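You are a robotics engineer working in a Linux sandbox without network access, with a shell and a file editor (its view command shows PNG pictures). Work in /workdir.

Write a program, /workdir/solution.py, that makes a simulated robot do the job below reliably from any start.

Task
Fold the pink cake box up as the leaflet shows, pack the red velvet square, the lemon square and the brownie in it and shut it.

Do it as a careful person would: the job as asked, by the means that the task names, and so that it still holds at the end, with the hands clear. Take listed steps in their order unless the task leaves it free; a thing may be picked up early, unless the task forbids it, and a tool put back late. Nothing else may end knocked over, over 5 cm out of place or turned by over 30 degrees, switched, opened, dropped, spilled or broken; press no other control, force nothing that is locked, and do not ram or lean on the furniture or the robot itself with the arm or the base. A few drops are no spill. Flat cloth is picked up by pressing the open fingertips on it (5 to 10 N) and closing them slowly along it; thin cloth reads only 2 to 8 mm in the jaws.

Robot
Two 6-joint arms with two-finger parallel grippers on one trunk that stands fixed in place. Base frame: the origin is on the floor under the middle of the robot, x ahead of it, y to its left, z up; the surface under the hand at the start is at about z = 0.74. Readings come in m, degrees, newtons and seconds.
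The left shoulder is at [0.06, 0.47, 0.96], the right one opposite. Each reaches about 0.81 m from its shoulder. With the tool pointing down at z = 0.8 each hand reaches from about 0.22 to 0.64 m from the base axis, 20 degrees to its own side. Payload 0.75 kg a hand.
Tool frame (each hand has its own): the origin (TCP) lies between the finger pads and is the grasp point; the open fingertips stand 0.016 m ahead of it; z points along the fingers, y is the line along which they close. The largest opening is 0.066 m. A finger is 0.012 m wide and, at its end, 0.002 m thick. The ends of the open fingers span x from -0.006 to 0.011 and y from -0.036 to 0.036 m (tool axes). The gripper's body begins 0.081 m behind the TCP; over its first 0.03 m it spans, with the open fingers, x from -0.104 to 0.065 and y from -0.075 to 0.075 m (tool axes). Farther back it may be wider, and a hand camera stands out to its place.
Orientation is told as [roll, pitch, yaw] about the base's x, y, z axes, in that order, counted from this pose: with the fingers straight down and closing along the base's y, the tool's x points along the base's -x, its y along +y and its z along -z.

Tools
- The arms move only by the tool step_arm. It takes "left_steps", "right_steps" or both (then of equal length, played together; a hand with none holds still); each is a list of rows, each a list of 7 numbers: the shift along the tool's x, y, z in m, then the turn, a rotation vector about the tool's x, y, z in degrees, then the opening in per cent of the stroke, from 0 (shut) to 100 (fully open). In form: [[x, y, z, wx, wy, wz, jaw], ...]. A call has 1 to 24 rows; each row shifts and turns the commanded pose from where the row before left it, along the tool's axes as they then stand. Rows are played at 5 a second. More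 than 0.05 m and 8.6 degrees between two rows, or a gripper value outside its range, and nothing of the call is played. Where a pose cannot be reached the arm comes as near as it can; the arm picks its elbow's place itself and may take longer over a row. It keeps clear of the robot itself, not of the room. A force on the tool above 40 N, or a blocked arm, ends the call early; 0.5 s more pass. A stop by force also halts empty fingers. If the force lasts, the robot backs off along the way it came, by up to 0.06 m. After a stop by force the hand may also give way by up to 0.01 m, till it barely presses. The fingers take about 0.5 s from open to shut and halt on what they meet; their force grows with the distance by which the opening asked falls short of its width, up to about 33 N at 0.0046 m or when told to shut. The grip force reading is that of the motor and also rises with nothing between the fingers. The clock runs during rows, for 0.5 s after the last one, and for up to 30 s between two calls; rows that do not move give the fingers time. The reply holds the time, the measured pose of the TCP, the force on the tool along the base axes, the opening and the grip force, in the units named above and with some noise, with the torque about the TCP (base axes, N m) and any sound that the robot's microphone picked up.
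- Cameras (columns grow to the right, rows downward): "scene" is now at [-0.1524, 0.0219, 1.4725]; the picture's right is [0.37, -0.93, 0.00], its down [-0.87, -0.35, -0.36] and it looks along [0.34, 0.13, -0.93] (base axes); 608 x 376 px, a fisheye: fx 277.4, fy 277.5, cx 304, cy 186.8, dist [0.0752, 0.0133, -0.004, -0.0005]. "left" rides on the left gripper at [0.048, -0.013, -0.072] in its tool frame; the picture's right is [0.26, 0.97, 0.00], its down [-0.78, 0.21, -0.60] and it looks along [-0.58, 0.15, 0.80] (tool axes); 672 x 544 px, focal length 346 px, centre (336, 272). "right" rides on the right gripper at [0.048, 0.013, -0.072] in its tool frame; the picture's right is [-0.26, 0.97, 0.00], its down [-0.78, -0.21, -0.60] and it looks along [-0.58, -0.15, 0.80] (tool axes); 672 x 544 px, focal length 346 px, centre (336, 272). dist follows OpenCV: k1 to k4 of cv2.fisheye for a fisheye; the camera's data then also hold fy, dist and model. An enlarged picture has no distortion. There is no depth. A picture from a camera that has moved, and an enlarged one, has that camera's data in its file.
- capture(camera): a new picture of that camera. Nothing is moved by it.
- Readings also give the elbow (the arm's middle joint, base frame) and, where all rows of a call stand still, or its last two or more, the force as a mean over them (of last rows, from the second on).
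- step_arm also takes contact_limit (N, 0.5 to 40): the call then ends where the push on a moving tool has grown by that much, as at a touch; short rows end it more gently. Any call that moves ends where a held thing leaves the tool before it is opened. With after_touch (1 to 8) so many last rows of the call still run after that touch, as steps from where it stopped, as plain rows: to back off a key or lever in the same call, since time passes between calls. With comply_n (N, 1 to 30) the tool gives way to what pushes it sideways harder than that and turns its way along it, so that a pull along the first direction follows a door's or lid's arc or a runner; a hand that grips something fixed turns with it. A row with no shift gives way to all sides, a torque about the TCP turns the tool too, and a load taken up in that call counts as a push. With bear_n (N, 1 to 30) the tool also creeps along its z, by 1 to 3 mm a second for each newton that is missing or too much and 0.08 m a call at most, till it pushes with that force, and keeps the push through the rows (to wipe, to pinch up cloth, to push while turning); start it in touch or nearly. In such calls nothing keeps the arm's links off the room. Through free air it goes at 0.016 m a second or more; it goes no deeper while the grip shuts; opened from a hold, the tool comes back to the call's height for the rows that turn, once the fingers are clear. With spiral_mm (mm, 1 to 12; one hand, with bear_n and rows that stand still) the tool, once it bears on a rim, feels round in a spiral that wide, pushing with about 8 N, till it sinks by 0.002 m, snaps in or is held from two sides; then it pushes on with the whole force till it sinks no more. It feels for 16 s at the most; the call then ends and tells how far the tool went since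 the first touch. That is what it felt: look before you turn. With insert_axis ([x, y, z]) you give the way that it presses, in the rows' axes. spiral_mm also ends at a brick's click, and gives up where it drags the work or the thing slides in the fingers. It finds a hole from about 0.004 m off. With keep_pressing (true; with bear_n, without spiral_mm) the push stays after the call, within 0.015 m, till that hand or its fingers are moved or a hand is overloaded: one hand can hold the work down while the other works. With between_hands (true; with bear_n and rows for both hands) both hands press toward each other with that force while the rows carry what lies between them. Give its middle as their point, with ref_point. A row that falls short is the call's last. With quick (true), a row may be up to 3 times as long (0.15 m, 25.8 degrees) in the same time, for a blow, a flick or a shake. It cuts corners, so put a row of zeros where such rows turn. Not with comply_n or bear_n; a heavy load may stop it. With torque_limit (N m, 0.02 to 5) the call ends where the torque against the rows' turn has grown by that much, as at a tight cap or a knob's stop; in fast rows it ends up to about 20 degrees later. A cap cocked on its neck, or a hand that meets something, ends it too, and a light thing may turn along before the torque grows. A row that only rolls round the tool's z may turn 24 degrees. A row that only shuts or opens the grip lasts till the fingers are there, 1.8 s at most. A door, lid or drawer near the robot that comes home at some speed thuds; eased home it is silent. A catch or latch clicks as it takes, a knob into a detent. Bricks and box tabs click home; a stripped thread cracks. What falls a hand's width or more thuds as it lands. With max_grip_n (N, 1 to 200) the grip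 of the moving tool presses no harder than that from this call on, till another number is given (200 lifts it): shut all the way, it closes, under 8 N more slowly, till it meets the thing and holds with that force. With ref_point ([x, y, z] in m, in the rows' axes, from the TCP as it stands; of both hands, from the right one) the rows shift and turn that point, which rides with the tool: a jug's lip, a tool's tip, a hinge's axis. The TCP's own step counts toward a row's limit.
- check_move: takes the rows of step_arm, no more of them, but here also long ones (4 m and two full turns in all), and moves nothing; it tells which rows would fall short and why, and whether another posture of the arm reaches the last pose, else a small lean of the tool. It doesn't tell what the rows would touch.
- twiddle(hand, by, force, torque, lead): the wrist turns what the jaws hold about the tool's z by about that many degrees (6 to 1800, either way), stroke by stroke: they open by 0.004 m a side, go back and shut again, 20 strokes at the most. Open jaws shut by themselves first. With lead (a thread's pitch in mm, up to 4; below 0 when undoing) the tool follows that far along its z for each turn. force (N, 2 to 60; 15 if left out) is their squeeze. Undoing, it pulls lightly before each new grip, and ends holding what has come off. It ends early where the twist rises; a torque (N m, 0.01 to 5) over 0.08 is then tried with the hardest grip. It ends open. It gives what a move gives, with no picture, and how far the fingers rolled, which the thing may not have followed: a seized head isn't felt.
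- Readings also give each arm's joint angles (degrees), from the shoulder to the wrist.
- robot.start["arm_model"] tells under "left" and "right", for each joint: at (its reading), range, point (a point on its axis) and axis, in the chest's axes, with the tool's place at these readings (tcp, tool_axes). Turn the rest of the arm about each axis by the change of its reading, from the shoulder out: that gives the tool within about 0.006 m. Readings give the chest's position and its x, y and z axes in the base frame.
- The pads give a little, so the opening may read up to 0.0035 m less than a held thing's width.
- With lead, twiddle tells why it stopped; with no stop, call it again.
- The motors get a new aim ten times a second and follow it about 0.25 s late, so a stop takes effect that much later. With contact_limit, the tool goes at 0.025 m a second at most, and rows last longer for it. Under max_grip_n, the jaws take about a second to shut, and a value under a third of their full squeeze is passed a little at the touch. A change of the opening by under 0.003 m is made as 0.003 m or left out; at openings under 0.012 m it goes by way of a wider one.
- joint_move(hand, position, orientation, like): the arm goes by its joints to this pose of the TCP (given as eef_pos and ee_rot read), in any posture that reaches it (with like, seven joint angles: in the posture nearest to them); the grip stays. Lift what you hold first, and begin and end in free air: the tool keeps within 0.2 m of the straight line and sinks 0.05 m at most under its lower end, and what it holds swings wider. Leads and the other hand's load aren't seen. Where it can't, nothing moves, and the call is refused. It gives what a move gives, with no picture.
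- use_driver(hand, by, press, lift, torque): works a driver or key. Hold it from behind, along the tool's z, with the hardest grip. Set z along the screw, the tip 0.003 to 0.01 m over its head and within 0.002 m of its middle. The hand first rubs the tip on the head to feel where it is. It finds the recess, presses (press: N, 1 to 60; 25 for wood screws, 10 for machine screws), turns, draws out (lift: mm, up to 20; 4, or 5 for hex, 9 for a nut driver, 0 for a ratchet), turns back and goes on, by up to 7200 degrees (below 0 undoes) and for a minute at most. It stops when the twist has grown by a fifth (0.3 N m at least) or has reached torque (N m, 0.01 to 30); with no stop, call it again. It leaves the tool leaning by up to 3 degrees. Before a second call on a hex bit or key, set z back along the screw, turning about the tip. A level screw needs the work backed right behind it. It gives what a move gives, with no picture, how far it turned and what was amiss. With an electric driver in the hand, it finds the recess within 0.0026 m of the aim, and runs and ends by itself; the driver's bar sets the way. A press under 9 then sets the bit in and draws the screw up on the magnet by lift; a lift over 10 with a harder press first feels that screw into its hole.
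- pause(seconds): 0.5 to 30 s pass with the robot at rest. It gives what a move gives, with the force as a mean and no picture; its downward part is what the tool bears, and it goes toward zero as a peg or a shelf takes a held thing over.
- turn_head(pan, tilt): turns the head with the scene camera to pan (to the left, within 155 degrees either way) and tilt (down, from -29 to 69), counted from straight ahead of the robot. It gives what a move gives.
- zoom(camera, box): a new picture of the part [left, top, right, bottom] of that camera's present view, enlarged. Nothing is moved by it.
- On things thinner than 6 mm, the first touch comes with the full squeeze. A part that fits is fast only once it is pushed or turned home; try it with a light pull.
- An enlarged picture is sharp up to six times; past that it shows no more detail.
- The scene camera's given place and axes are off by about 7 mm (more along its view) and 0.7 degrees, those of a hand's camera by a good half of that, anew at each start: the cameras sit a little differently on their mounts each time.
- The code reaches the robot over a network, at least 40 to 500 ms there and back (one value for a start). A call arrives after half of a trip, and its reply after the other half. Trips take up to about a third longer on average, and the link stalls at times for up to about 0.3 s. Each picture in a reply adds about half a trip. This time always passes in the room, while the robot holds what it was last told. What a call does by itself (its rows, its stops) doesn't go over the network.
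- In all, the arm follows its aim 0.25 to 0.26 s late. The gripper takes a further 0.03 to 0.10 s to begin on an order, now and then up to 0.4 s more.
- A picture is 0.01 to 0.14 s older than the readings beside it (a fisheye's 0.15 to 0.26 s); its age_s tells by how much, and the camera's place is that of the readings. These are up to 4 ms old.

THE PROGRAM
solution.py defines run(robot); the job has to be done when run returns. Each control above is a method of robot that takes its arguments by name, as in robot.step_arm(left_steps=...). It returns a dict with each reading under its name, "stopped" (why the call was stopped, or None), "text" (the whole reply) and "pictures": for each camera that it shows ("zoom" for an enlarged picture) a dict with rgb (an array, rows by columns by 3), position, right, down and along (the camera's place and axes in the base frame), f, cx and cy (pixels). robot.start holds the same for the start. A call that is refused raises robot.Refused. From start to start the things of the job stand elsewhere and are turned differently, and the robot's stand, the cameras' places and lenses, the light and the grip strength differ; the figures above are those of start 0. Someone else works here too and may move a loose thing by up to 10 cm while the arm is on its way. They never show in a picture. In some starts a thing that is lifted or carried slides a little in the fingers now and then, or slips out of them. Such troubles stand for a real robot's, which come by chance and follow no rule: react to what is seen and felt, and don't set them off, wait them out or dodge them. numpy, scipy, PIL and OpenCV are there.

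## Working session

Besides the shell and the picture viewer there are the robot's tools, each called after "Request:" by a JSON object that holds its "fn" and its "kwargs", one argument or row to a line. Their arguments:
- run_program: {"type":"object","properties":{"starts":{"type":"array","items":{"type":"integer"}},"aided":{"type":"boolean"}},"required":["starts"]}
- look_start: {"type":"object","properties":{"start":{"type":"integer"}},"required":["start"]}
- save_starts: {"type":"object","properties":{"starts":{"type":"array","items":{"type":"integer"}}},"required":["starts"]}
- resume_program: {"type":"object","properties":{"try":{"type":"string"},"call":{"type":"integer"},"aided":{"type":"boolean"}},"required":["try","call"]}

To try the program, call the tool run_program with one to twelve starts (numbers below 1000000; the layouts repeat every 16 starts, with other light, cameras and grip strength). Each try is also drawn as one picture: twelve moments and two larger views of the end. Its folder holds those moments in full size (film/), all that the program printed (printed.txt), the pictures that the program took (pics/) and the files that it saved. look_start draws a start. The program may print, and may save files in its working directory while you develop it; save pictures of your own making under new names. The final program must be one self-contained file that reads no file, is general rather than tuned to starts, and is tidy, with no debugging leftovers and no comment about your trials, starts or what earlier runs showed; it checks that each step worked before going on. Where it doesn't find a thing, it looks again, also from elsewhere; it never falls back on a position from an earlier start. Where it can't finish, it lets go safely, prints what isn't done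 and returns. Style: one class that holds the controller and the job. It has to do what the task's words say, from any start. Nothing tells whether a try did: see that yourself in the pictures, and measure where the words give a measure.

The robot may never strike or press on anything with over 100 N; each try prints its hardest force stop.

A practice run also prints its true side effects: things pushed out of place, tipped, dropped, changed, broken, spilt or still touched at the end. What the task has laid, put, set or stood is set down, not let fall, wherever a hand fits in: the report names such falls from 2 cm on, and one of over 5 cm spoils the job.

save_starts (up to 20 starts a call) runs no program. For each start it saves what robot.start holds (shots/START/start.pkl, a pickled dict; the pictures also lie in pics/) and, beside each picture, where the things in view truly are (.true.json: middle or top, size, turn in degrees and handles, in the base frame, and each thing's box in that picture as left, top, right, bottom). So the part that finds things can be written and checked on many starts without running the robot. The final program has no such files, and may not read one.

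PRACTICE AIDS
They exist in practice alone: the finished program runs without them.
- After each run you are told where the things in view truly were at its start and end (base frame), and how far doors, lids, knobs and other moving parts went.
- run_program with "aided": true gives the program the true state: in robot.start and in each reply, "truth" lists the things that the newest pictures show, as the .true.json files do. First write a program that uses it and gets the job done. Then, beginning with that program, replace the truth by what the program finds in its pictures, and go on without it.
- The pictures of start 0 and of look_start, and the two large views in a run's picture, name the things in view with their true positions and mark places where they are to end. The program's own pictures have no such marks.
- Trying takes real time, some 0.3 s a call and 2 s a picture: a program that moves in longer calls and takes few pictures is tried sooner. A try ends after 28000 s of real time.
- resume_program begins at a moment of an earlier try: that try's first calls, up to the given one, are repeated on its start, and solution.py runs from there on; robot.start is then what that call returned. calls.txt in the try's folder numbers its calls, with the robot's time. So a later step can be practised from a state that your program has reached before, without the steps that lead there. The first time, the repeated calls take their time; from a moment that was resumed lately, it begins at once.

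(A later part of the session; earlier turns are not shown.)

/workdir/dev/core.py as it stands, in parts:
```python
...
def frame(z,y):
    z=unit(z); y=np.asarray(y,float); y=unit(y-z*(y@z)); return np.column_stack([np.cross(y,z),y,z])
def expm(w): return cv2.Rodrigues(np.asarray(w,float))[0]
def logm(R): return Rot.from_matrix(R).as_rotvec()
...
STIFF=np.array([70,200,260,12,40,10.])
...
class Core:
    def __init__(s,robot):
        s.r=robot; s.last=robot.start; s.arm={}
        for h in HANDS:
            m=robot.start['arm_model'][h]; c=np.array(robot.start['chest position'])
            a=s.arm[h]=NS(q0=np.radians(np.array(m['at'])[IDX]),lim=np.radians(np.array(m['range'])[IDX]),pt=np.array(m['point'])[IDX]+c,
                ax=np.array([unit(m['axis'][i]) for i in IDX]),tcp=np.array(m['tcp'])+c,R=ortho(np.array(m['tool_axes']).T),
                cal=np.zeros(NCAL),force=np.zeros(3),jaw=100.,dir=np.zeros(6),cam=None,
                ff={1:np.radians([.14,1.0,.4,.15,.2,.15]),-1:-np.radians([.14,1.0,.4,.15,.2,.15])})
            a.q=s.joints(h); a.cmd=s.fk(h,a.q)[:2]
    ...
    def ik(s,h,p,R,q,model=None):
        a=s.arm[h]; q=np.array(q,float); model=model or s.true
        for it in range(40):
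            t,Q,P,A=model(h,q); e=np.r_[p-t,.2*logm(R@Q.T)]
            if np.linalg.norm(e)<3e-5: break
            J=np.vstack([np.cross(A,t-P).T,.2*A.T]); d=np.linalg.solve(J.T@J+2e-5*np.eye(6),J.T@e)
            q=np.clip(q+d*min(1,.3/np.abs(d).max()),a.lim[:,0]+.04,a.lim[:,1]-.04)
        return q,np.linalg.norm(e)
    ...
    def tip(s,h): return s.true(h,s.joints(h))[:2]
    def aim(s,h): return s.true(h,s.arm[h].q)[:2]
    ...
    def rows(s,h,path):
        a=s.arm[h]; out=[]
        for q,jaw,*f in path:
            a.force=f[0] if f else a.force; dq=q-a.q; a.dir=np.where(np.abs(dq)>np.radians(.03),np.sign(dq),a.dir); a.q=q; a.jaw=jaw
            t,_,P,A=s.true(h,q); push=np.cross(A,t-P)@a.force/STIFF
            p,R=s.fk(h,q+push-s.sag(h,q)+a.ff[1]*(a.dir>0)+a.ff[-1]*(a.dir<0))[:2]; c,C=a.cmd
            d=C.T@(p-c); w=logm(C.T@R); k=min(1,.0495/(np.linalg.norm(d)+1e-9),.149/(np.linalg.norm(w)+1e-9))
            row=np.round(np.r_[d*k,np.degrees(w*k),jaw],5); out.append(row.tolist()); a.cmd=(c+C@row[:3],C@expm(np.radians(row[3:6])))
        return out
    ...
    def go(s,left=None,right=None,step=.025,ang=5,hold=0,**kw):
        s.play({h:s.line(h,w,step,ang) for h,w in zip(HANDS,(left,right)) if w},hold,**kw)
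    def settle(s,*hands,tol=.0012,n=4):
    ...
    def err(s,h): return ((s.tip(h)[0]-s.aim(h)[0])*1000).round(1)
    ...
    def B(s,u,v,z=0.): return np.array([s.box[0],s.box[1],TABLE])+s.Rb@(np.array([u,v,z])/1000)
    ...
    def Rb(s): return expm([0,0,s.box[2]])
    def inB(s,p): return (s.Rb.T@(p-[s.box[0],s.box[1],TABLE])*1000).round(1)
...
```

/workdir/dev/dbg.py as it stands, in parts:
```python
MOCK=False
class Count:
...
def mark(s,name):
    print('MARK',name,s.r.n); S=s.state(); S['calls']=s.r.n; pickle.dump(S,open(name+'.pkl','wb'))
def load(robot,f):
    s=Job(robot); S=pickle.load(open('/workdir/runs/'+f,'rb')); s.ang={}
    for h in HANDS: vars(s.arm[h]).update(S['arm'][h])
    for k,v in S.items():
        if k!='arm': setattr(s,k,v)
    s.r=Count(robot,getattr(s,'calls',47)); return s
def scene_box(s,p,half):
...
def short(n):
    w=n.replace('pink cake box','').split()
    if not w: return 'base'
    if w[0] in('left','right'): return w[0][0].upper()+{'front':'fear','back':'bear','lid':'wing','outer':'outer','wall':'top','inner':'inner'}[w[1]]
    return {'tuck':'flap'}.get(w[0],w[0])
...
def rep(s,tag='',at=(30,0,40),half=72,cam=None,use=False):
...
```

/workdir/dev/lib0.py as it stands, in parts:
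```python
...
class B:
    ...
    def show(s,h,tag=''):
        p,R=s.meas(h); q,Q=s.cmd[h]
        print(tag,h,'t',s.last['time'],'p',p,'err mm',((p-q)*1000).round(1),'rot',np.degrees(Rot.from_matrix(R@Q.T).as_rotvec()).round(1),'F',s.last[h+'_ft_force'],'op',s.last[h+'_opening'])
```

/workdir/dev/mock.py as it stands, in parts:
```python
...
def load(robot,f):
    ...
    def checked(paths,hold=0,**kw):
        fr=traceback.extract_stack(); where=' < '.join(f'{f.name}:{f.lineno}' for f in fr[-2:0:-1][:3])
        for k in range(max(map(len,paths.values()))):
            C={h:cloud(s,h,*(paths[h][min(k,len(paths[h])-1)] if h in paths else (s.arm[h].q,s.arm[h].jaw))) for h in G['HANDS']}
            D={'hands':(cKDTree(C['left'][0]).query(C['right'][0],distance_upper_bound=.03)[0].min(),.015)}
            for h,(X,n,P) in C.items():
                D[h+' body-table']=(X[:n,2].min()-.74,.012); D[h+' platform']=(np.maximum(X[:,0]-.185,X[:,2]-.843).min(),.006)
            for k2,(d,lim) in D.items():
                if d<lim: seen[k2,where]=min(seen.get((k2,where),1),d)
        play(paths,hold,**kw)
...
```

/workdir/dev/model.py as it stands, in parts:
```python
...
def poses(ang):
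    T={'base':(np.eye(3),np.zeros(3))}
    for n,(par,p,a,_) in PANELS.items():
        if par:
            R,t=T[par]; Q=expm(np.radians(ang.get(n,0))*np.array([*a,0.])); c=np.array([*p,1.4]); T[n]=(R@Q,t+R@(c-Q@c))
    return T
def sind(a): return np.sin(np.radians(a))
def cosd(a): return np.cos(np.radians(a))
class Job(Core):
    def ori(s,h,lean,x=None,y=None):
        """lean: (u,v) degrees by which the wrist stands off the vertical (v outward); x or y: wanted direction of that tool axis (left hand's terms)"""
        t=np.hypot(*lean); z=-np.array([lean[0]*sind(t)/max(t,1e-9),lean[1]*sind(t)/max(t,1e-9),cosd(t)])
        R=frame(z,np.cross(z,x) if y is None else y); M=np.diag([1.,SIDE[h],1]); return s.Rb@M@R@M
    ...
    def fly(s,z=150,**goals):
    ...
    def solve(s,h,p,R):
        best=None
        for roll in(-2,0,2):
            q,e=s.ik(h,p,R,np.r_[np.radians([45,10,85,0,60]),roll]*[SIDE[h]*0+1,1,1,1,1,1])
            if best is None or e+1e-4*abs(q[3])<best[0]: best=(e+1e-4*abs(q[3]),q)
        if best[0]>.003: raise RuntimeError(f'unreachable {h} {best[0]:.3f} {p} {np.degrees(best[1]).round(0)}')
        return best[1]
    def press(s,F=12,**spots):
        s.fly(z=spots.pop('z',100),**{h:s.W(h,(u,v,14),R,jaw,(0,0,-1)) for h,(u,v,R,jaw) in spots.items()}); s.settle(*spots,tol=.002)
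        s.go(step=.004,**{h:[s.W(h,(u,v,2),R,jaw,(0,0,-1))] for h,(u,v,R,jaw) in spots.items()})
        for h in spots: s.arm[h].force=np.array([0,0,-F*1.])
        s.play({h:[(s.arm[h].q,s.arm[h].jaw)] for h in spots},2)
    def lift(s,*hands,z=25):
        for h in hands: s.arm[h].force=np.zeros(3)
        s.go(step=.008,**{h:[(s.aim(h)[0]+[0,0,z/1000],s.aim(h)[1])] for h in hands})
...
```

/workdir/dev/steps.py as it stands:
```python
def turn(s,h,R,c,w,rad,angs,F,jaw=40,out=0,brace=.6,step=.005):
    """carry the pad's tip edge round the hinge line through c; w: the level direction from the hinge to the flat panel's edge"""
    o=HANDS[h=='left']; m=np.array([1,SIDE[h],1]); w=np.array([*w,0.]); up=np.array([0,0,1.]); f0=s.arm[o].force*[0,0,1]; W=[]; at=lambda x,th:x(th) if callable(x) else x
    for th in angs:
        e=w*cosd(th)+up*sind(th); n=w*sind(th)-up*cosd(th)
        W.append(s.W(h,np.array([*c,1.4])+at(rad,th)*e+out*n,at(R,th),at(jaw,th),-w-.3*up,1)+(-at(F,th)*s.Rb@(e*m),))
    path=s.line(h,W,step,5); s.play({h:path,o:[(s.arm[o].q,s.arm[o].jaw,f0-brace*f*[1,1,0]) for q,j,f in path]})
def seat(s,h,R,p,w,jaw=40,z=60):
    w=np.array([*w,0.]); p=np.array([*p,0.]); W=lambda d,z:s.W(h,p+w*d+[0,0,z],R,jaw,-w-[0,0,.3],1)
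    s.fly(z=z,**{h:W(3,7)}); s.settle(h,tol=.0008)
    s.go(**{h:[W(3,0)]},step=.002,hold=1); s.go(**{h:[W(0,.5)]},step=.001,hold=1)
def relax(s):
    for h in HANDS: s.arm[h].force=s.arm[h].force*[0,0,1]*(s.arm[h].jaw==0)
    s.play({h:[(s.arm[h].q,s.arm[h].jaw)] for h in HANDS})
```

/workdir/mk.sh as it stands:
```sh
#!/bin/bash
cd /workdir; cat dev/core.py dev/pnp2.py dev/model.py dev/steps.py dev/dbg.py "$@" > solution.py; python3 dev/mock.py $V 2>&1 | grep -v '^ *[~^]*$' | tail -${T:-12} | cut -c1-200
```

Request:
{"fn": "resume_program", "kwargs": {
  "try": "runs/019_start7",
  "call": 57,
  "aided": true
}}

```text
start 7: the program ran to its end; ended at 126 s after 48 calls; force stops 1, the hardest at 40 N; side effects: cake box is still touched; picture: runs/022_start7/film.png
truly, at the start (base frame, m): pink cake box middle [0.347, -0.011, 0.741], turned -82.0 degrees; red velvet square middle [0.338, 0.334, 0.755], turned 145.0 degrees; pink cake box inside top [0.351, -0.011, 0.743], turned -82.0 degrees; lemon square middle [0.418, 0.264, 0.754], turned 124.0 degrees; brownie middle [0.433, -0.307, 0.752], turned -84.0 degrees; pink cake box front wall middle [0.275, -0.021, 0.741], turned to -0.0 degrees (shut 90.0, open 0.0); pink cake box right front ear middle [0.294, -0.144, 0.741], turned to -0.0 degrees (shut 90.0, open 0.0); pink cake box right outer wall middle [0.367, -0.147, 0.741], turned to -0.0 degrees (shut 90.0, open 0.0); pink cake box right wall top middle [0.371, -0.179, 0.741], turned to -0.0 degrees (shut 90.0, open 0.0); pink cake box back wall middle [0.42, -0.001, 0.741], turned to -0.0 degrees (shut 90.0, open 0.0); pink cake box right back ear middle [0.436, -0.124, 0.741], turned to 0.0 degrees (shut 90.0,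 open 0.0); pink cake box left front ear middle [0.259, 0.101, 0.741], turned to -0.0 degrees (shut 90.0, open 0.0); pink cake box right inner wall middle [0.376, -0.211, 0.741], turned to 0.0 degrees (shut 90.0, open 0.0); pink cake box left outer wall middle [0.328, 0.125, 0.741], turned to -0.0 degrees (shut 90.0, open 0.0); pink cake box left back ear middle [0.401, 0.121, 0.741], turned to 0.0 degrees (shut 90.0, open 0.0); pink cake box lid middle [0.491, 0.009, 0.741], turned to -0.0 degrees (shut 90.0, open 0.0)
truly, at the end (base frame, m): pink cake box middle [0.375, -0.008, 0.741], turned -95.0 degrees; red velvet square middle [0.338, 0.334, 0.755], turned 145.0 degrees; pink cake box inside top [0.379, -0.008, 0.743], turned -95.0 degrees; lemon square middle [0.418, 0.264, 0.754], turned 124.0 degrees; brownie middle [0.433, -0.307, 0.752], turned -84.0 degrees; pink cake box front wall middle [0.302, -0.002, 0.742], turned to 1.1 degrees (shut 90.0, open 0.0); pink cake box back wall middle [0.448, -0.014, 0.742], turned to 0.0 degrees (shut 90.0, open 0.0); pink cake box left front ear middle [0.314, 0.121, 0.742], turned to 0.0 degrees (shut 90.0, open 0.0); pink cake box left outer wall middle [0.386, 0.129, 0.742], turned to 0.2 degrees (shut 90.0, open 0.0); pink cake box left back ear middle [0.456, 0.11, 0.742], turned to 0.0 degrees (shut 90.0, open 0.0); pink cake box left wall top middle [0.389, 0.162, 0.742], turned to 0.1 degrees (shut 90.0, open 0.0); pink cake box lid middle [0.519, -0.019, 0.742], turned to -0.0 degrees (shut 90.0, open 0.0); pink cake box left lid wing middle [0.528, 0.098, 0.742], turned to 0.0 degrees (shut 90.0, open 0.0); pink cake box left inner wall middle [0.391, 0.193, 0.742], turned to 0.0 degrees (shut 90.0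, open 0.0); pink cake box right outer wall middle [0.364, -0.145, 0.742], turned to 0.4 degrees (shut 90.0, open 0.0); pink cake box right front ear middle [0.294, -0.125, 0.742], turned to 0.1 degrees (shut 90.0, open 0.0)
truly, parts that move: pink cake box front wall turns from 90 (shut) to 0 (open) degrees: -0 at the start, -0 to 1.1 on the way, 1.1 at the end; pink cake box right front ear turns from 90 (shut) to 0 (open) degrees: -0 at the start, -0 to 0.1 on the way, 0.1 at the end; pink cake box right outer wall turns from 90 (shut) to 0 (open) degrees: -0 at the start, -0 to 0.4 on the way, 0.4 at the end; pink cake box right wall top turns from 90 (shut) to 0 (open) degrees: -0 at the start, -0 to 0.1 on the way, 0.1 at the end; pink cake box back wall turns from 90 (shut) to 0 (open) degrees: -0 at the start, -0 to -0 on the way, 0 at the end; pink cake box right back ear turns from 90 (shut) to 0 (open) degrees: 0 at the start, 0 to 0 on the way, 0 at the end; pink cake box left front ear turns from 90 (shut) to 0 (open) degrees: -0 at the start, -0 to -0 on the way, 0 at the end; pink cake box right inner wall turns from 90 (shut) to 0 (open) degrees: 0 at the start, 0 to 0 on the way, -0 at the end
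0 [-23.4, 10.9, 7.9] |  | d 1.3 -1.7 -1.3 tilt 0 | l4,1,0 r-1,-2,0
STOP stopped in row 10 (right hand): the force on the tool passed its limit at 40 N (the readings are from after the stop); the commanded pose is now the measured one
30 [-3.2, 5.7, 0.0] |  | d 0.7 -0.8 -2.1 tilt 0 | l0,0,0 r0,0,0
rel |  | d 0.7 -4.3 -2.0 tilt 0 | l0,-5,8 r0,-4,-1
MARK a 77
0 [-20.5, 4.9, 4.4] |  | d 12.1 -0.3 -5.9 tilt 0 | l18,8,2 r-3,-6,0
6 [-0.1, 0.2, -7.7] | front1 | d 10.5 0.5 -6.1 tilt 0 | l47,16,13 r-7,-5,-1
10 [-0.5, 2.9, -7.8] | front1 | d 9.9 0.8 -6.1 tilt 0 | l47,17,12 r-8,-5,-1
14 [2.1, -5.2, -8.7] | front1 | d 9.5 0.8 -6.0 tilt 0 | l47,16,12 r-8,-5,-1
18 [0.2, -1.2, -8.5] | front1 | d 8.3 1.2 -5.9 tilt 0 | l46,17,10 r-9,-5,-1
22 [-0.1, -0.5, -7.4] | front1 | d 7.6 1.4 -6.0 tilt 0 | l44,18,6 r-10,-5,-1
26 [0.4, -0.1, -8.4] | front1 | d 7.6 1.4 -6.0 tilt 0 | l42,20,5 r-10,-5,-1
30 [-2.1, 2.4, -8.1] | front1 | d 7.6 1.4 -6.0 tilt 0 | l40,20,5 r-10,-5,-1
45 [-1.9, 1.8, -8.1] | front1 | d 7.6 1.4 -6.0 tilt 0 | l31,22,-2 r-10,-5,-1
rel | front1 | d 7.6 1.5 -5.9 tilt 0 | l1,-4,2 r-10,-5,-1
MARK a 105
```

```bash
cd /workdir; sed -i 's/len(paths\[h\])-1)\] if h/len(paths[h])-1)][:2] if h/' dev/mock.py
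cat >> dev/dbg.py <<'EOF'
def drift(s,h,name,c,w,tag=''):
    if MOCK: return
    r=s.r.capture(camera=h); T={short(t['name']):t for t in r['truth'] if t['name'].startswith('pink') and 'inside' not in t['name']}; th=T[name]['now'] if name in T else np.nan
    p,R=s.tip(h); m=np.array([1,SIDE[h],1]); w=np.array([*w,0.]); g=np.sign(R[:,1]@s.Rb@(w*m)); X=(s.Rb.T@(p+R[:,1]*g*s.last[h+'_opening']/2-s.B(0,0)))*1000*m-[*c,1.4]
    e=w*cosd(th)+np.array([0,0,sind(th)]); n=-w*sind(th)+np.array([0,0,cosd(th)]); s.ang[name]=th
    print('%s %s=%.1f r=%.1f up=%.1f lat=%.1f'%(tag,name,th,X@e,X@n,X@np.cross(w,[0,0,1])),s.last[h+'_ft_force'],s.last[h+'_opening'],s.last[h+'_grip_force'])
EOF
cat > dev/e14.py <<'EOF'
def run(robot):
    s=load(robot,'019_start7/a.pkl'); h='left'
    s.press(F=12,right=(20,-45,s.ori('right',(8,38),x=(0,1,0)),0))
    R=s.ori(h,(-12,12),y=(1,0,0)); D=lambda t:drift(s,h,'front',(-44,65),(-1,0),t)
    seat(s,h,R,(-102,65),(-1,0),jaw=100); D('seat')
    for a in (0,1.5,3,4.5,6,8,10,12,14,16,18,20,23,26,30):
        turn(s,h,R,(-44,65),(-1,0),58,[a],8,out=.8,jaw=100); D(a)
        if a==8: s.last=s.r.pause(seconds=5); D('pause')
        if a>8 and s.ang.get('front',9)<1: break
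EOF
./mk.sh dev/e14.py
```

```text
mock ok 15 calls
CLEAR left platform 4 mm @ fly:242 < seat:274 < run:334
CLEAR left platform 2 mm @ go:95 < seat:275 < run:334
CLEAR left platform 5 mm @ turn:271 < run:336
```

Request:
{"fn": "resume_program", "kwargs": {
  "try": "runs/019_start7",
  "call": 57,
  "aided": true
}}

```text
start 7: the program ran to its end; ended at 115 s after 45 calls; force stops 0; side effects: cake box is still touched; picture: runs/023_start7/film.png
truly, at the start (base frame, m): pink cake box middle [0.347, -0.011, 0.741], turned -82.0 degrees; red velvet square middle [0.338, 0.334, 0.755], turned 145.0 degrees; pink cake box inside top [0.351, -0.011, 0.743], turned -82.0 degrees; lemon square middle [0.418, 0.264, 0.754], turned 124.0 degrees; brownie middle [0.433, -0.307, 0.752], turned -84.0 degrees; pink cake box front wall middle [0.275, -0.021, 0.741], turned to -0.0 degrees (shut 90.0, open 0.0); pink cake box right front ear middle [0.294, -0.144, 0.741], turned to -0.0 degrees (shut 90.0, open 0.0); pink cake box right outer wall middle [0.367, -0.147, 0.741], turned to -0.0 degrees (shut 90.0, open 0.0); pink cake box right wall top middle [0.371, -0.179, 0.741], turned to -0.0 degrees (shut 90.0, open 0.0); pink cake box back wall middle [0.42, -0.001, 0.741], turned to -0.0 degrees (shut 90.0, open 0.0); pink cake box right back ear middle [0.436, -0.124, 0.741], turned to 0.0 degrees (shut 90.0, open 0.0); pink cake box left front ear middle [0.259, 0.101, 0.741], turned to -0.0 degrees (shut 90.0, open 0.0); pink cake box right inner wall middle [0.376, -0.211, 0.741], turned to 0.0 degrees (shut 90.0, open 0.0); pink cake box left outer wall middle [0.328, 0.125, 0.741], turned to -0.0 degrees (shut 90.0, open 0.0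); pink cake box left back ear middle [0.401, 0.121, 0.741], turned to 0.0 degrees (shut 90.0, open 0.0); pink cake box lid middle [0.491, 0.009, 0.741], turned to -0.0 degrees (shut 90.0, open 0.0)
truly, at the end (base frame, m): pink cake box middle [0.371, -0.004, 0.741], turned -90.0 degrees; red velvet square middle [0.338, 0.334, 0.755], turned 145.0 degrees; pink cake box inside top [0.375, -0.004, 0.743], turned -90.0 degrees; lemon square middle [0.418, 0.264, 0.754], turned 124.0 degrees; brownie middle [0.433, -0.307, 0.752], turned -84.0 degrees; pink cake box back wall middle [0.444, -0.004, 0.742], turned to 0.0 degrees (shut 90.0, open 0.0); pink cake box left front ear middle [0.299, 0.12, 0.742], turned to 0.0 degrees (shut 90.0, open 0.0); pink cake box front wall middle [0.298, -0.003, 0.742], turned to 1.8 degrees (shut 90.0, open 0.0); pink cake box left outer wall middle [0.371, 0.134, 0.742], turned to 0.0 degrees (shut 90.0, open 0.0); pink cake box left back ear middle [0.442, 0.12, 0.742], turned to 0.0 degrees (shut 90.0, open 0.0); pink cake box left wall top middle [0.371, 0.166, 0.742], turned to 0.1 degrees (shut 90.0, open 0.0); pink cake box lid middle [0.515, -0.004, 0.742], turned to -0.0 degrees (shut 90.0, open 0.0); pink cake box left inner wall middle [0.371, 0.198, 0.742], turned to -0.0 degrees (shut 90.0, open 0.0); pink cake box left lid wing middle [0.515, 0.114, 0.742], turned to 0.0 degrees (shut 90.0, open 0.0); pink cake box right back ear middle [0.442, -0.128, 0.742], turned to 0.0 degrees (shut 90.0, open 0.0); pink cake box right outer wall middle [0.37, -0.141, 0.742], turned to 0.2 degrees (shut 90.0, open 0.0)
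truly, parts that move: pink cake box front wall turns from 90 (shut) to 0 (open) degrees: -0 at the start, -0 to 17.5 on the way, 1.8 at the end; pink cake box right front ear turns from 90 (shut) to 0 (open) degrees: -0 at the start, -0 to -0 on the way, 0 at the end; pink cake box right outer wall turns from 90 (shut) to 0 (open) degrees: -0 at the start, -0 to 0.3 on the way, 0.2 at the end; pink cake box right wall top turns from 90 (shut) to 0 (open) degrees: -0 at the start, -0 to 0.1 on the way, 0.1 at the end; pink cake box back wall turns from 90 (shut) to 0 (open) degrees: -0 at the start, -0 to -0 on the way, 0 at the end; pink cake box right back ear turns from 90 (shut) to 0 (open) degrees: 0 at the start, 0 to 0 on the way, 0 at the end; pink cake box left front ear turns from 90 (shut) to 0 (open) degrees: -0 at the start, -0 to -0 on the way, 0 at the end; pink cake box right inner wall turns from 90 (shut) to 0 (open) degrees: 0 at the start, 0 to 0 on the way, -0 at the end
seat front=0.0 r=59.4 up=-0.6 lat=-3.4 [-5.4, 6.8, 6.1] 0.0657 0.6
0 front=0.0 r=52.8 up=-1.0 lat=-1.2 [-23.1, 10.5, 6.7] 0.0661 1.2
1.5 front=0.2 r=51.5 up=-0.8 lat=-0.8 [-14.2, -2.5, -8.9] 0.0659 1.0
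3 front=0.7 r=51.3 up=-0.7 lat=-0.4 [-14.1, -2.8, -8.9] 0.0659 1.3
4.5 front=2.0 r=51.1 up=-0.5 lat=-0.5 [-13.3, -3.9, -10.7] 0.0659 1.3
6 front=3.0 r=51.1 up=-0.5 lat=-0.4 [-14.5, -4.5, -10.2] 0.0659 1.6
8 front=4.0 r=51.1 up=-0.4 lat=-0.3 [-12.4, -8.1, -10.6] 0.0661 1.7
pause front=5.4 r=50.9 up=-0.2 lat=-0.0 [-14.1, -5.9, -9.3] 0.0661 1.3
10 front=6.6 r=50.9 up=-0.1 lat=-0.3 [-10.4, -10.7, -10.4] 0.0659 1.2
12 front=7.8 r=50.7 up=0.1 lat=-0.2 [-10.5, -9.7, -11.1] 0.0659 1.4
14 front=9.0 r=48.6 up=0.7 lat=2.2 [-11.2, -2.9, -10.8] 0.0659 1.2
16 front=11.3 r=48.8 up=1.0 lat=2.1 [-11.1, -6.5, -11.6] 0.0659 1.3
18 front=12.5 r=48.5 up=1.3 lat=2.2 [-10.9, -5.6, -11.5] 0.0659 1.2
20 front=13.3 r=47.9 up=1.4 lat=3.2 [-11.2, -4.3, -12.5] 0.0659 1.2
23 front=15.2 r=48.0 up=2.0 lat=3.0 [-10.1, -7.6, -12.5] 0.0659 1.4
26 front=17.5 r=48.2 up=2.4 lat=3.2 [-11.2, -5.3, -10.9] 0.0659 1.5
30 front=1.8 r=27.1 up=23.7 lat=9.7 [-1.2, 1.9, -7.5] 0.0655 0.1
```

```bash
cd /workdir
python3 - <<'EOF'
s=open('dev/core.py').read()
s=s.replace("force=np.zeros(3),jaw","force=np.zeros(6),jaw")
s=s.replace("push=np.cross(A,t-P)@a.force/STIFF","push=(np.cross(A,t-P)@a.force[:3]+A@a.force[3:])/STIFF")
open('dev/core.py','w').write(s)
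s=open('dev/model.py').read()
s=s.replace("s.arm[h].force=np.array([0,0,-F*1.])","s.arm[h].force=np.array([0,0,-F,0,0,0.])").replace("s.arm[h].force=np.zeros(3)","s.arm[h].force=np.zeros(6)")
open('dev/model.py','w').write(s)
s=open('dev/dbg.py').read()
s=s.replace("    s.r=Count(robot","    for h in HANDS: s.arm[h].force=np.r_[s.arm[h].force,0,0,0][:6]\n    s.r=Count(robot")
open('dev/dbg.py','w').write(s)
EOF
cat > dev/steps.py <<'EOF'
UP=np.array([0,0,1.]); FREE=np.zeros(6)
def vec(s,h,v): return s.Rb@(np.asarray(v,float)*[1,SIDE[h],1])
def prise(s,h,edge,w,span,top,side=0,flip=1,N=18,grip=14,lift=6,show=None):
    """one finger bears on the card by the crease, the other squeezes the free edge, and the hand rolls over"""
    w=np.array([*w,0.]); ax=vec(s,h,w); hinge=np.cross(ax,UP); c=np.array([*edge,2.8])-w*(span-2)
    t=np.cross(w,UP); R1=s.ori(h,t[:2]*side,y=w*flip); z0=4.9*abs(sind(side))
    def W(th,z,op,jaw,N,f):
        R=expm(hinge*np.radians(th))@R1; y=expm(hinge*np.radians(th))@ax; p=s.B(*((c+[0,0,z+z0])*[1,SIDE[h],1]))+y*op/2000
        n=np.cross(hinge,y); Fi=-N*UP-f*n; return (p,R,jaw,np.r_[Fi+f*n,np.cross(y*op/2000,f*n-Fi)])
    jaw=span/.66; th0=-np.degrees(np.arcsin(2.8/span))
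    s.fly(z=70,**{h:W(th0,7,span,jaw,0,0)[:3]}); s.settle(h,tol=.0008)
    s.go(**{h:[W(th0,-.3,span,jaw,0,0),W(th0,-.3,span,jaw,N,-3)]},step=.002,hold=1); show and show('down')
    s.go(**{h:[W(th0,-.3,span-2,0,N,-2)]},hold=6,max_grip_n=grip); show and show('shut')
    for A in ([[4],[8],[12],[16],[20],[25],[30],[35],[40],[45]] if show else [np.arange(4,top+1,4)]):
        if A[0]>top: break
        s.go(**{h:[W(th0+a,0,span-2,0,N,lift*min(1,a/15)) for a in A]},ang=2); show and show(A[0])
    s.go(**{h:[W(th0+top,0,span,100,N*.5,0)]},hold=2,max_grip_n=200); show and show('open')
    s.go(**{h:[W(th0+top,15,span,100,0,0),W(th0+top*.5,50,span,100,0,0)]},step=.01); show and show('off')
EOF
cat >> dev/dbg.py <<'EOF'
def peek(s,h,*names):
    def f(tag):
        if MOCK: return
        r=s.r.capture(camera=h); T={short(t['name']):t for t in r['truth'] if t['name'].startswith('pink') and 'inside' not in t['name']}; s.ang.update({n:t['now'] for n,t in T.items() if 'now' in t})
        p,R=s.tip(h); e=np.degrees(s.Rb.T@logm(R@s.aim(h)[1].T)).round(1)
        print(tag,*['%s=%.1f'%(n,T[n]['now']) for n in names if n in T],'err',s.err(h),e,'F',*np.round(s.last[h+'_ft_force']).astype(int),'op',s.last[h+'_opening'],s.last[h+'_grip_force'])
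    return f
EOF
cat > dev/e15.py <<'EOF'
def run(robot):
    s=load(robot,'019_start7/a.pkl'); h='left'
    prise(s,h,(-102,75),(-1,0),66,35,flip=-1,show=peek(s,h,'front')); rep(s,'front',use=True)
    prise(s,h,(151,145),(0,1),58,40,flip=1,side=-10,lift=3,grip=10,N=14,show=peek(s,h,'Lwing')); rep(s,'wing',use=True)
    mark(s,'a')
EOF
./mk.sh dev/e15.py
```

```text
Traceback (most recent call last):
  File "/workdir/dev/mock.py", line 36, in <module>
    try: G['run'](m); print('mock ok',m.n,'calls')
  File "/workdir/solution.py", line 345, in run
    prise(s,h,(151,145),(0,1),58,40,flip=1,side=-10,lift=3,grip=10,N=14,show=peek(s,h,'Lwing')); rep(s,'wing',use=True)
  File "/workdir/solution.py", line 280, in prise
    s.go(**{h:[W(th0+a,0,span-2,0,N,lift*min(1,a/15)) for a in A]},ang=2); show and show(A[0])
  File "/workdir/solution.py", line 95, in go
    s.play({h:s.line(h,w,step,ang) for h,w in zip(HANDS,(left,right)) if w},hold,**kw)
  File "/workdir/solution.py", line 70, in line
    if e>.003: raise RuntimeError(f'unreachable {h} {e:.3f} {np.degrees(q).round(0)}')
RuntimeError: unreachable left 0.007 [ 45.  68.  33. -19.  87.  49.]
```

```bash
cd /workdir; sed -i 's/58,40,flip=1,side=-10/58,30,flip=1,side=-32/' dev/e15.py; ./mk.sh dev/e15.py
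```

```text
mock ok 26 calls
```

Request:
{"fn": "resume_program", "kwargs": {
  "try": "runs/019_start7",
  "call": 57,
  "aided": true
}}

```text
start 7: the program ran to its end; ended at 129 s after 59 calls; force stops 1, the hardest at 40 N; side effects: none; picture: runs/024_start7/film.png
truly, at the start (base frame, m): pink cake box middle [0.347, -0.011, 0.741], turned -82.0 degrees; red velvet square middle [0.338, 0.334, 0.755], turned 145.0 degrees; pink cake box inside top [0.351, -0.011, 0.743], turned -82.0 degrees; lemon square middle [0.418, 0.264, 0.754], turned 124.0 degrees; brownie middle [0.433, -0.307, 0.752], turned -84.0 degrees; pink cake box front wall middle [0.275, -0.021, 0.741], turned to -0.0 degrees (shut 90.0, open 0.0); pink cake box right front ear middle [0.294, -0.144, 0.741], turned to -0.0 degrees (shut 90.0, open 0.0); pink cake box right outer wall middle [0.367, -0.147, 0.741], turned to -0.0 degrees (shut 90.0, open 0.0); pink cake box right wall top middle [0.371, -0.179, 0.741], turned to -0.0 degrees (shut 90.0, open 0.0); pink cake box back wall middle [0.42, -0.001, 0.741], turned to -0.0 degrees (shut 90.0, open 0.0); pink cake box right back ear middle [0.436, -0.124, 0.741], turned to 0.0 degrees (shut 90.0, open 0.0); pink cake box left front ear middle [0.259, 0.101, 0.741], turned to -0.0 degrees (shut 90.0, open 0.0); pink cake box right inner wall middle [0.376, -0.211, 0.741], turned to 0.0 degrees (shut 90.0, open 0.0); pink cake box left outer wall middle [0.328, 0.125, 0.741], turned to -0.0 degrees (shut 90.0, open 0.0); pink cake box left back ear middle [0.401, 0.121, 0.741], turned to 0.0 degrees (shut 90.0, open 0.0); pink cake box lid middle [0.491, 0.009, 0.741], turned to -0.0 degrees (shut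 90.0, open 0.0)
truly, at the end (base frame, m): pink cake box middle [0.369, -0.013, 0.742], turned -86.0 degrees; red velvet square middle [0.338, 0.334, 0.755], turned 145.0 degrees; pink cake box inside top [0.373, -0.012, 0.743], turned -86.0 degrees; lemon square middle [0.418, 0.264, 0.754], turned 124.0 degrees; brownie middle [0.433, -0.307, 0.752], turned -84.0 degrees; pink cake box left lid wing middle [0.504, 0.115, 0.744], turned to 7.9 degrees (shut 90.0, open 0.0); pink cake box left back ear middle [0.431, 0.116, 0.742], turned to 0.3 degrees (shut 90.0, open 0.0); pink cake box lid middle [0.513, -0.002, 0.741], turned to 0.0 degrees (shut 90.0, open 0.0); pink cake box right inner wall middle [0.383, -0.213, 0.742], turned to -0.0 degrees (shut 90.0, open 0.0); pink cake box tuck flap middle [0.58, 0.002, 0.742], turned to 0.1 degrees (shut 90.0, open 0.0); pink cake box back wall middle [0.442, -0.007, 0.742], turned to -0.0 degrees (shut 90.0, open 0.0); pink cake box right wall top middle [0.381, -0.182, 0.742], turned to 0.1 degrees (shut 90.0, open 0.0); pink cake box left outer wall middle [0.359, 0.125, 0.742], turned to 0.0 degrees (shut 90.0, open 0.0); pink cake box left wall top middle [0.357, 0.157, 0.742], turned to 0.1 degrees (shut 90.0, open 0.0); pink cake box right outer wall middle [0.378, -0.15, 0.742], turned to -0.0 degrees (shut 90.0, open 0.0); pink cake box left inner wall middle [0.354, 0.188, 0.742], turned to -0.0 degrees (shut 90.0, open 0.0)
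truly, parts that move: pink cake box front wall turns from 90 (shut) to 0 (open) degrees: -0 at the start, -0 to 20.5 on the way, 4.9 at the end; pink cake box right front ear turns from 90 (shut) to 0 (open) degrees: -0 at the start, -0 to -0 on the way, 0 at the end; pink cake box right outer wall turns from 90 (shut) to 0 (open) degrees: -0 at the start, -0 to 0.1 on the way, -0 at the end; pink cake box right wall top turns from 90 (shut) to 0 (open) degrees: -0 at the start, -0 to 0.1 on the way, 0.1 at the end; pink cake box back wall turns from 90 (shut) to 0 (open) degrees: -0 at the start, -0 to -0 on the way, -0 at the end; pink cake box right back ear turns from 90 (shut) to 0 (open) degrees: 0 at the start, 0 to 0 on the way, 0 at the end; pink cake box left front ear turns from 90 (shut) to 0 (open) degrees: -0 at the start, -0 to -0 on the way, 0 at the end; pink cake box right inner wall turns from 90 (shut) to 0 (open) degrees: 0 at the start, 0 to 0 on the way, -0 at the end
down front=0.0 err [ 0.4  0.7 -0.2] [-0.2  0.5  0.7] F 1 0 29 op 0.0659 0.7
shut front=0.3 err [ 0.3  0.7 -0.1] [-0.2  0.7  0.9] F -3 7 22 op 0.0624 12.1
4 front=5.0 err [ 0.5  0.7 -0.2] [-0.4  1.   0.8] F -1 7 24 op 0.0622 13.1
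8 front=9.0 err [ 0.3  0.5 -0.2] [-0.2  0.7  0.9] F -3 10 21 op 0.0619 12.4
12 front=13.0 err [ 0.2  0.4 -0.3] [0.1 0.5 0.8] F -4 10 22 op 0.0617 12.8
16 front=16.7 err [ 0.3  0.5 -0.6] [-0.  -0.1  0.8] F -6 9 22 op 0.0615 12.5
20 front=20.5 err [ 0.2  0.4 -1. ] [ 0.2 -0.3  0.6] F -9 9 23 op 0.0611 12.4
25 front=4.9 err [ 5.9  4.  -5.7] [ 0.2 -1.  -0.7] F -3 6 17 op 0.0357 0.1
30 front=4.9 err [  4.4   9.9 -14.7] [ 1.7 -1.4 -0.8] F -6 9 13 op 0.0 14.4
35 front=4.9 err [  3.3   9.9 -16.9] [ 1.8 -1.8 -1.4] F -10 8 13 op 0.0 14.7
open front=4.9 err [-0.9  0.8 -0.6] [ 0.8 -1.6 -0.9] F 2 -5 5 op 0.0643 0.1
off front=4.9 err [ 0.7 -2.6 -0.3] [-0.3  0.2 -0.2] F 11 -16 -4 op 0.0657 0.0
front | front5 | d 1.3 -1.2 0.2 tilt 0 | l1,-3,0 r0,0,-1
down Lwing=0.0 err [-2.5  1.6 -0.9] [ 0.5  0.6 -0.4] F 9 -6 20 op 0.0575 0.1
shut Lwing=0.1 err [-2.2  6.3 -1.3] [0.4 1.3 1. ] F -2 8 23 op 0.0502 8.7
4 Lwing=2.9 err [-3.4  6.7 -2.4] [-0.8  1.7  2. ] F -4 10 20 op 0.0491 8.2
8 Lwing=6.8 err [-3.2  6.5 -2.6] [-1.   2.   2.2] F -3 12 21 op 0.0489 10.2
12 Lwing=10.6 err [-4.2  6.4 -2.8] [-1.4  2.2  2.5] F -3 12 20 op 0.0487 9.5
16 Lwing=14.5 err [-4.2  6.3 -3.1] [-1.7  2.3  2.7] F -3 12 21 op 0.0485 9.2
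20 Lwing=18.3 err [-4.   6.2 -3.3] [-1.9  2.5  2.8] F -2 14 22 op 0.0483 8.5
25 Lwing=23.1 err [-4.2  6.3 -3.7] [-2.   3.   3.1] F -4 18 22 op 0.0477 9.4
30 Lwing=27.5 err [-4.3  6.7 -4.2] [-2.9  3.3  3.2] F -6 19 24 op 0.047 9.9
STOP stopped in row 2 (left hand): the force on the tool passed its limit at 40 N (the readings are from after the stop); the commanded pose is now the measured one
open Lwing=7.9 err [0. 0. 0.] [0. 0. 0.] F 6 -8 -1 op 0.063 0.1
off Lwing=7.9 err [ 0.7 -4.7 12.4] [-1.1 -0.7 -0.2] F 13 -17 -5 op 0.0659 0.0
wing | Lwing8 | d 0.8 -6.6 0.5 tilt 0 | l1,-5,12 r-1,-1,-2
MARK a 116
```

```bash
cd /workdir
python3 - <<'EOF'
s=open('dev/steps.py').read()
a=s.index("    s.go(**{h:[W(th0+top,0,span,100")
s=s[:a]+"""    s.go(**{h:[W(th0+a,0,span-2,0,N*k,0) for a,k in((top*.7,.8),(top*.3,.5))]+[W(th0+top*.3,1,span,jaw,0,0),W(th0+top*.3,3,span,100,0,0),W(th0+top*.3,40,span,100,0,0)]},step=.01,ang=3); show and show('off')
def pinto(s,h,u,v,lean,F=16,**axis): s.press(F=F,**{h:(u,v,s.ori(h,lean,**axis),0)})
def onpanel(s,h,name,p,ang,R=None):
    Q,t=poses(ang)[name]; M=np.diag([1.,SIDE[h],1]); return s.B(*(M@(Q@p+t))),s.Rb@M@Q@R@M
def backwall(s,h,top=150,flip=1,show=None):
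    o=HANDS[h=='left']; pinto(s,o,-22,-20,(-30,22),y=(1,0,0))
    R=s.ori(h,(0,36),y=(0,flip,0)); W=lambda v,z:s.W(h,(140,v,z),R,70,(0,-1,-.3),1)
    s.fly(z=70,**{h:W(152,8)}); s.settle(h)
    s.go(**{h:[W(150,1.8),W(139,2.2),W(131,12),W(122,22),W(110,18)]},step=.004,hold=1); show and show('scoop')
    def G(th,jaw=0):
        e=np.interp(th,[0,20,60,90,150],[54,40,22,10,-15]); k=np.interp(th,[0,60],[0,25]); f=np.interp(th,[0,15,150],[0,4,6])
        p,R=onpanel(s,h,'Lwing',np.array([140,119,1.4]),dict(back=th,lid=th*.08,Lwing=e),frame((-sind(k),-cosd(k),0),(0,0,-flip)))
        return p,R,jaw,np.r_[vec(s,h,(-sind(th),0,cosd(th)))*f,0,0,0]
    s.go(**{h:[G(2,70)[:3]]},step=.004); s.go(**{h:[G(2)[:3]]},hold=5,max_grip_n=15); show and show('grip')
    for A in((5,10),(15,20),(30,40),(50,60),(70,80,90),(100,110,116)):
        s.go(**{h:[G(a) for a in A]},step=.008,ang=4,hold=1); show and show(A[-1])
    s.arm[o].force=FREE; p,R=s.aim(o); s.go(**{o:[(p+vec(s,o,(-4,4,8))/1000,R),(p+vec(s,o,(-15,60,35))/1000,R),(p+vec(s,o,(-15,230,80))/1000,R)]}); show and show('unpin')
    for A in((125,135),(143,top),(140,130,120,110,100,92)):
        s.go(**{h:[G(a)[:3]+(G(a)[3]*np.clip((a-92)/(top-92),0,1)**(len(A)>2),) for a in A]},step=.008,ang=4,hold=1); show and show(A[-1])
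    p,R=s.aim(h); s.go(**{h:[(p,R,100)]},hold=3); s.go(**{h:[(p-R[:,2]*.08,R)]}); show and show('off')
"""
open('dev/steps.py','w').write(s)
EOF
cat > dev/e16.py <<'EOF'
def run(robot):
    s=load(robot,'019_start7/a.pkl')
    prise(s,'left',(-102,75),(-1,0),66,21,flip=-1,N=20,grip=16)
    s.fly(left=s.W('left',(-40,200,110),s.ori('left',(-10,20),y=(1,0,0)))); rep(s,'front',use=True); h='right'
    prise(s,h,(151,145),(0,1),58,28,flip=1,side=-30,lift=3,grip=10,N=14); rep(s,'wing',use=True)
    mark(s,'a')
    backwall(s,h,show=lambda t:rep(s,t)); mark(s,'b')
EOF
./mk.sh dev/e16.py
```

```text
Traceback (most recent call last):
  File "/workdir/dev/mock.py", line 36, in <module>
    try: G['run'](m); print('mock ok',m.n,'calls')
  File "/workdir/solution.py", line 366, in run
    backwall(s,h,show=lambda t:rep(s,t)); mark(s,'b')
  File "/workdir/solution.py", line 296, in backwall
    s.go(**{h:[G(a) for a in A]},step=.008,ang=4,hold=1); show and show(A[-1])
  File "/workdir/solution.py", line 95, in go
    s.play({h:s.line(h,w,step,ang) for h,w in zip(HANDS,(left,right)) if w},hold,**kw)
  File "/workdir/solution.py", line 70, in line
    if e>.003: raise RuntimeError(f'unreachable {h} {e:.3f} {np.degrees(q).round(0)}')
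RuntimeError: unreachable right 0.006 [  28.   30.  126.  118.   54. -173.]
```

```bash
cd /workdir; cat > /tmp/t.py <<'EOF'
def run(robot):
    s=load(robot,'019_start7/a.pkl'); h='right'
    for flip in(1,-1):
      for K,E in((25,[54,40,22,10,-15]),(35,[54,45,30,15,-20])):
        s.arm[h].lim[5]=[-9,9]; q=None; print(flip,K)
        for th in range(0,151,15):
            e=np.interp(th,[0,20,60,90,150],E); k=np.interp(th,[0,60],[0,K])
            p,R=onpanel(s,h,'Lwing',np.array([140,119,1.4]),dict(back=th,lid=th*.08,Lwing=e),frame((-sind(k),-cosd(k),0),(0,0,-flip)))
            q=s.solve(h,p,R) if q is None else s.ik(h,p,R,q)[0]
            if th%30==0: print(th,np.degrees(q).round(0),'D405',s.inB(p+R@[-.122,0,-.14]).round(),'b',-R[:,2].round(2))
EOF
V=v T=40 ./mk.sh /tmp/t.py
```

```text
1 25
0 [27. 50. 76. 46. 47. -3.] D405 [ 262. -192.  132.] b [ 0.03 -0.59  0.81]
30 [ 24.  41.  96.  80.  44. -61.] D405 [ 211. -205.  196.] b [-0.09 -0.8   0.59]
60 [  24.   33.  107.   90.   46. -102.] D405 [ 128. -187.  255.] b [-0.09 -0.85  0.53]
90 [  27.   30.  122.  113.   51. -158.] D405 [   1. -193.  263.] b [-0.17 -0.9   0.4 ]
120 [  30.   31.  132.  127.   58. -207.] D405 [-114. -194.  214.] b [-0.2  -0.91  0.35]
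150 [  37.   37.  139.  145.   65. -255.] D405 [-196. -191.  118.] b [-0.29 -0.89  0.35]
1 35
0 [27. 50. 76. 46. 47. -3.] D405 [ 262. -192.  132.] b [ 0.03 -0.59  0.81]
30 [ 25.  40.  92.  66.  43. -45.] D405 [ 218. -186.  202.] b [-0.05 -0.72  0.69]
60 [ 28.  30. 104.  70.  37. -76.] D405 [ 136. -155.  263.] b [-0.1  -0.71  0.69]
90 [  31.   24.  124.  114.   36. -151.] D405 [  -0. -161.  274.] b [-0.25 -0.8   0.54]
120 [  36.   25.  135.  137.   46. -209.] D405 [-122. -164.  222.] b [-0.3  -0.83  0.46]
150 [  46.   32.  141.  164.   56. -262.] D405 [-207. -160.  120.] b [-0.43 -0.79  0.44]
-1 25
0 [ 27.  49.  78.  47.  46. 176.] D405 [  18. -192.  132.] b [ 0.03 -0.59  0.81]
30 [ 24.  40.  97.  82.  44. 117.] D405 [  -6. -248.   94.] b [-0.09 -0.8   0.59]
60 [ 24.  34. 108.  91.  46.  77.] D405 [  -1. -283.   71.] b [-0.09 -0.85  0.53]
90 [ 26.  31. 122. 113.  52.  21.] D405 [  11. -294.   42.] b [-0.17 -0.9   0.4 ]
120 [ 29.  32. 131. 126.  58. -27.] D405 [  30. -297.   47.] b [-0.2  -0.91  0.35]
150 [ 36.  37. 138. 144.  64. -74.] D405 [  22. -291.   76.] b [-0.29 -0.89  0.35]
-1 35
0 [ 27.  49.  78.  47.  46. 176.] D405 [  18. -192.  132.] b [ 0.03 -0.59  0.81]
30 [ 26.  39.  93.  67.  42. 133.] D405 [  -4. -242.  118.] b [-0.05 -0.72  0.69]
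60 [ 28.  30. 105.  72.  37. 102.] D405 [ -13. -276.  112.] b [-0.1  -0.71  0.69]
90 [ 31.  24. 124. 115.  37.  28.] D405 [ -11. -297.   71.] b [-0.25 -0.8   0.54]
120 [ 35.  26. 134. 136.  46. -29.] D405 [  10. -304.   72.] b [-0.3  -0.83  0.46]
150 [ 44.  32. 141. 162.  56. -81.] D405 [  -2. -291.  103.] b [-0.43 -0.79  0.44]
mock ok 1 calls
```

```bash
cd /workdir; python3 - <<'EOF'
s=open('dev/steps.py').read()
a=s.index("    R=s.ori(h,(0,36),y=(0,flip,0))"); b=s.index("    s.arm[o].force=FREE")
s=s[:a]+"""    def G(th,jaw=0):
        e=np.interp(th,[10,30,60,90,150],[53,42,28,14,-18]); k=np.interp(th,[10,60],[8,32]); f=np.interp(th,[5,20,150],[0,4,6])
        p,R=onpanel(s,h,'Lwing',np.array([140,119,1.4]),dict(back=th,lid=th*.08,Lwing=e),frame((-sind(k),-cosd(k),0),(0,0,1)))
        return p,R,jaw,np.r_[vec(s,h,(-sind(th),0,cosd(th)))*f,0,0,0]
    R=G(10)[1]; W=lambda v,z:s.W(h,(140,v,z),R,70,(0,-1,-.3),1)
    s.fly(z=70,**{h:W(152,8)}); s.settle(h)
    s.go(**{h:[W(150,2.2),W(139,2.5),W(131,12),W(124,24),W(114,22)]},step=.004,hold=1); show and show('scoop')
    s.go(**{h:[G(10)[:3]]},step=.003,hold=5,max_grip_n=15); show and show('grip')
    for A in((15,20),(30,40),(50,60),(70,80,90),(100,110,116)):
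        s.go(**{h:[G(a) for a in A]},step=.008,ang=4,hold=1); show and show(A[-1])
"""+s[b:]
open('dev/steps.py','w').write(s)
EOF
./mk.sh dev/e16.py
```

```text
mock ok 29 calls
```

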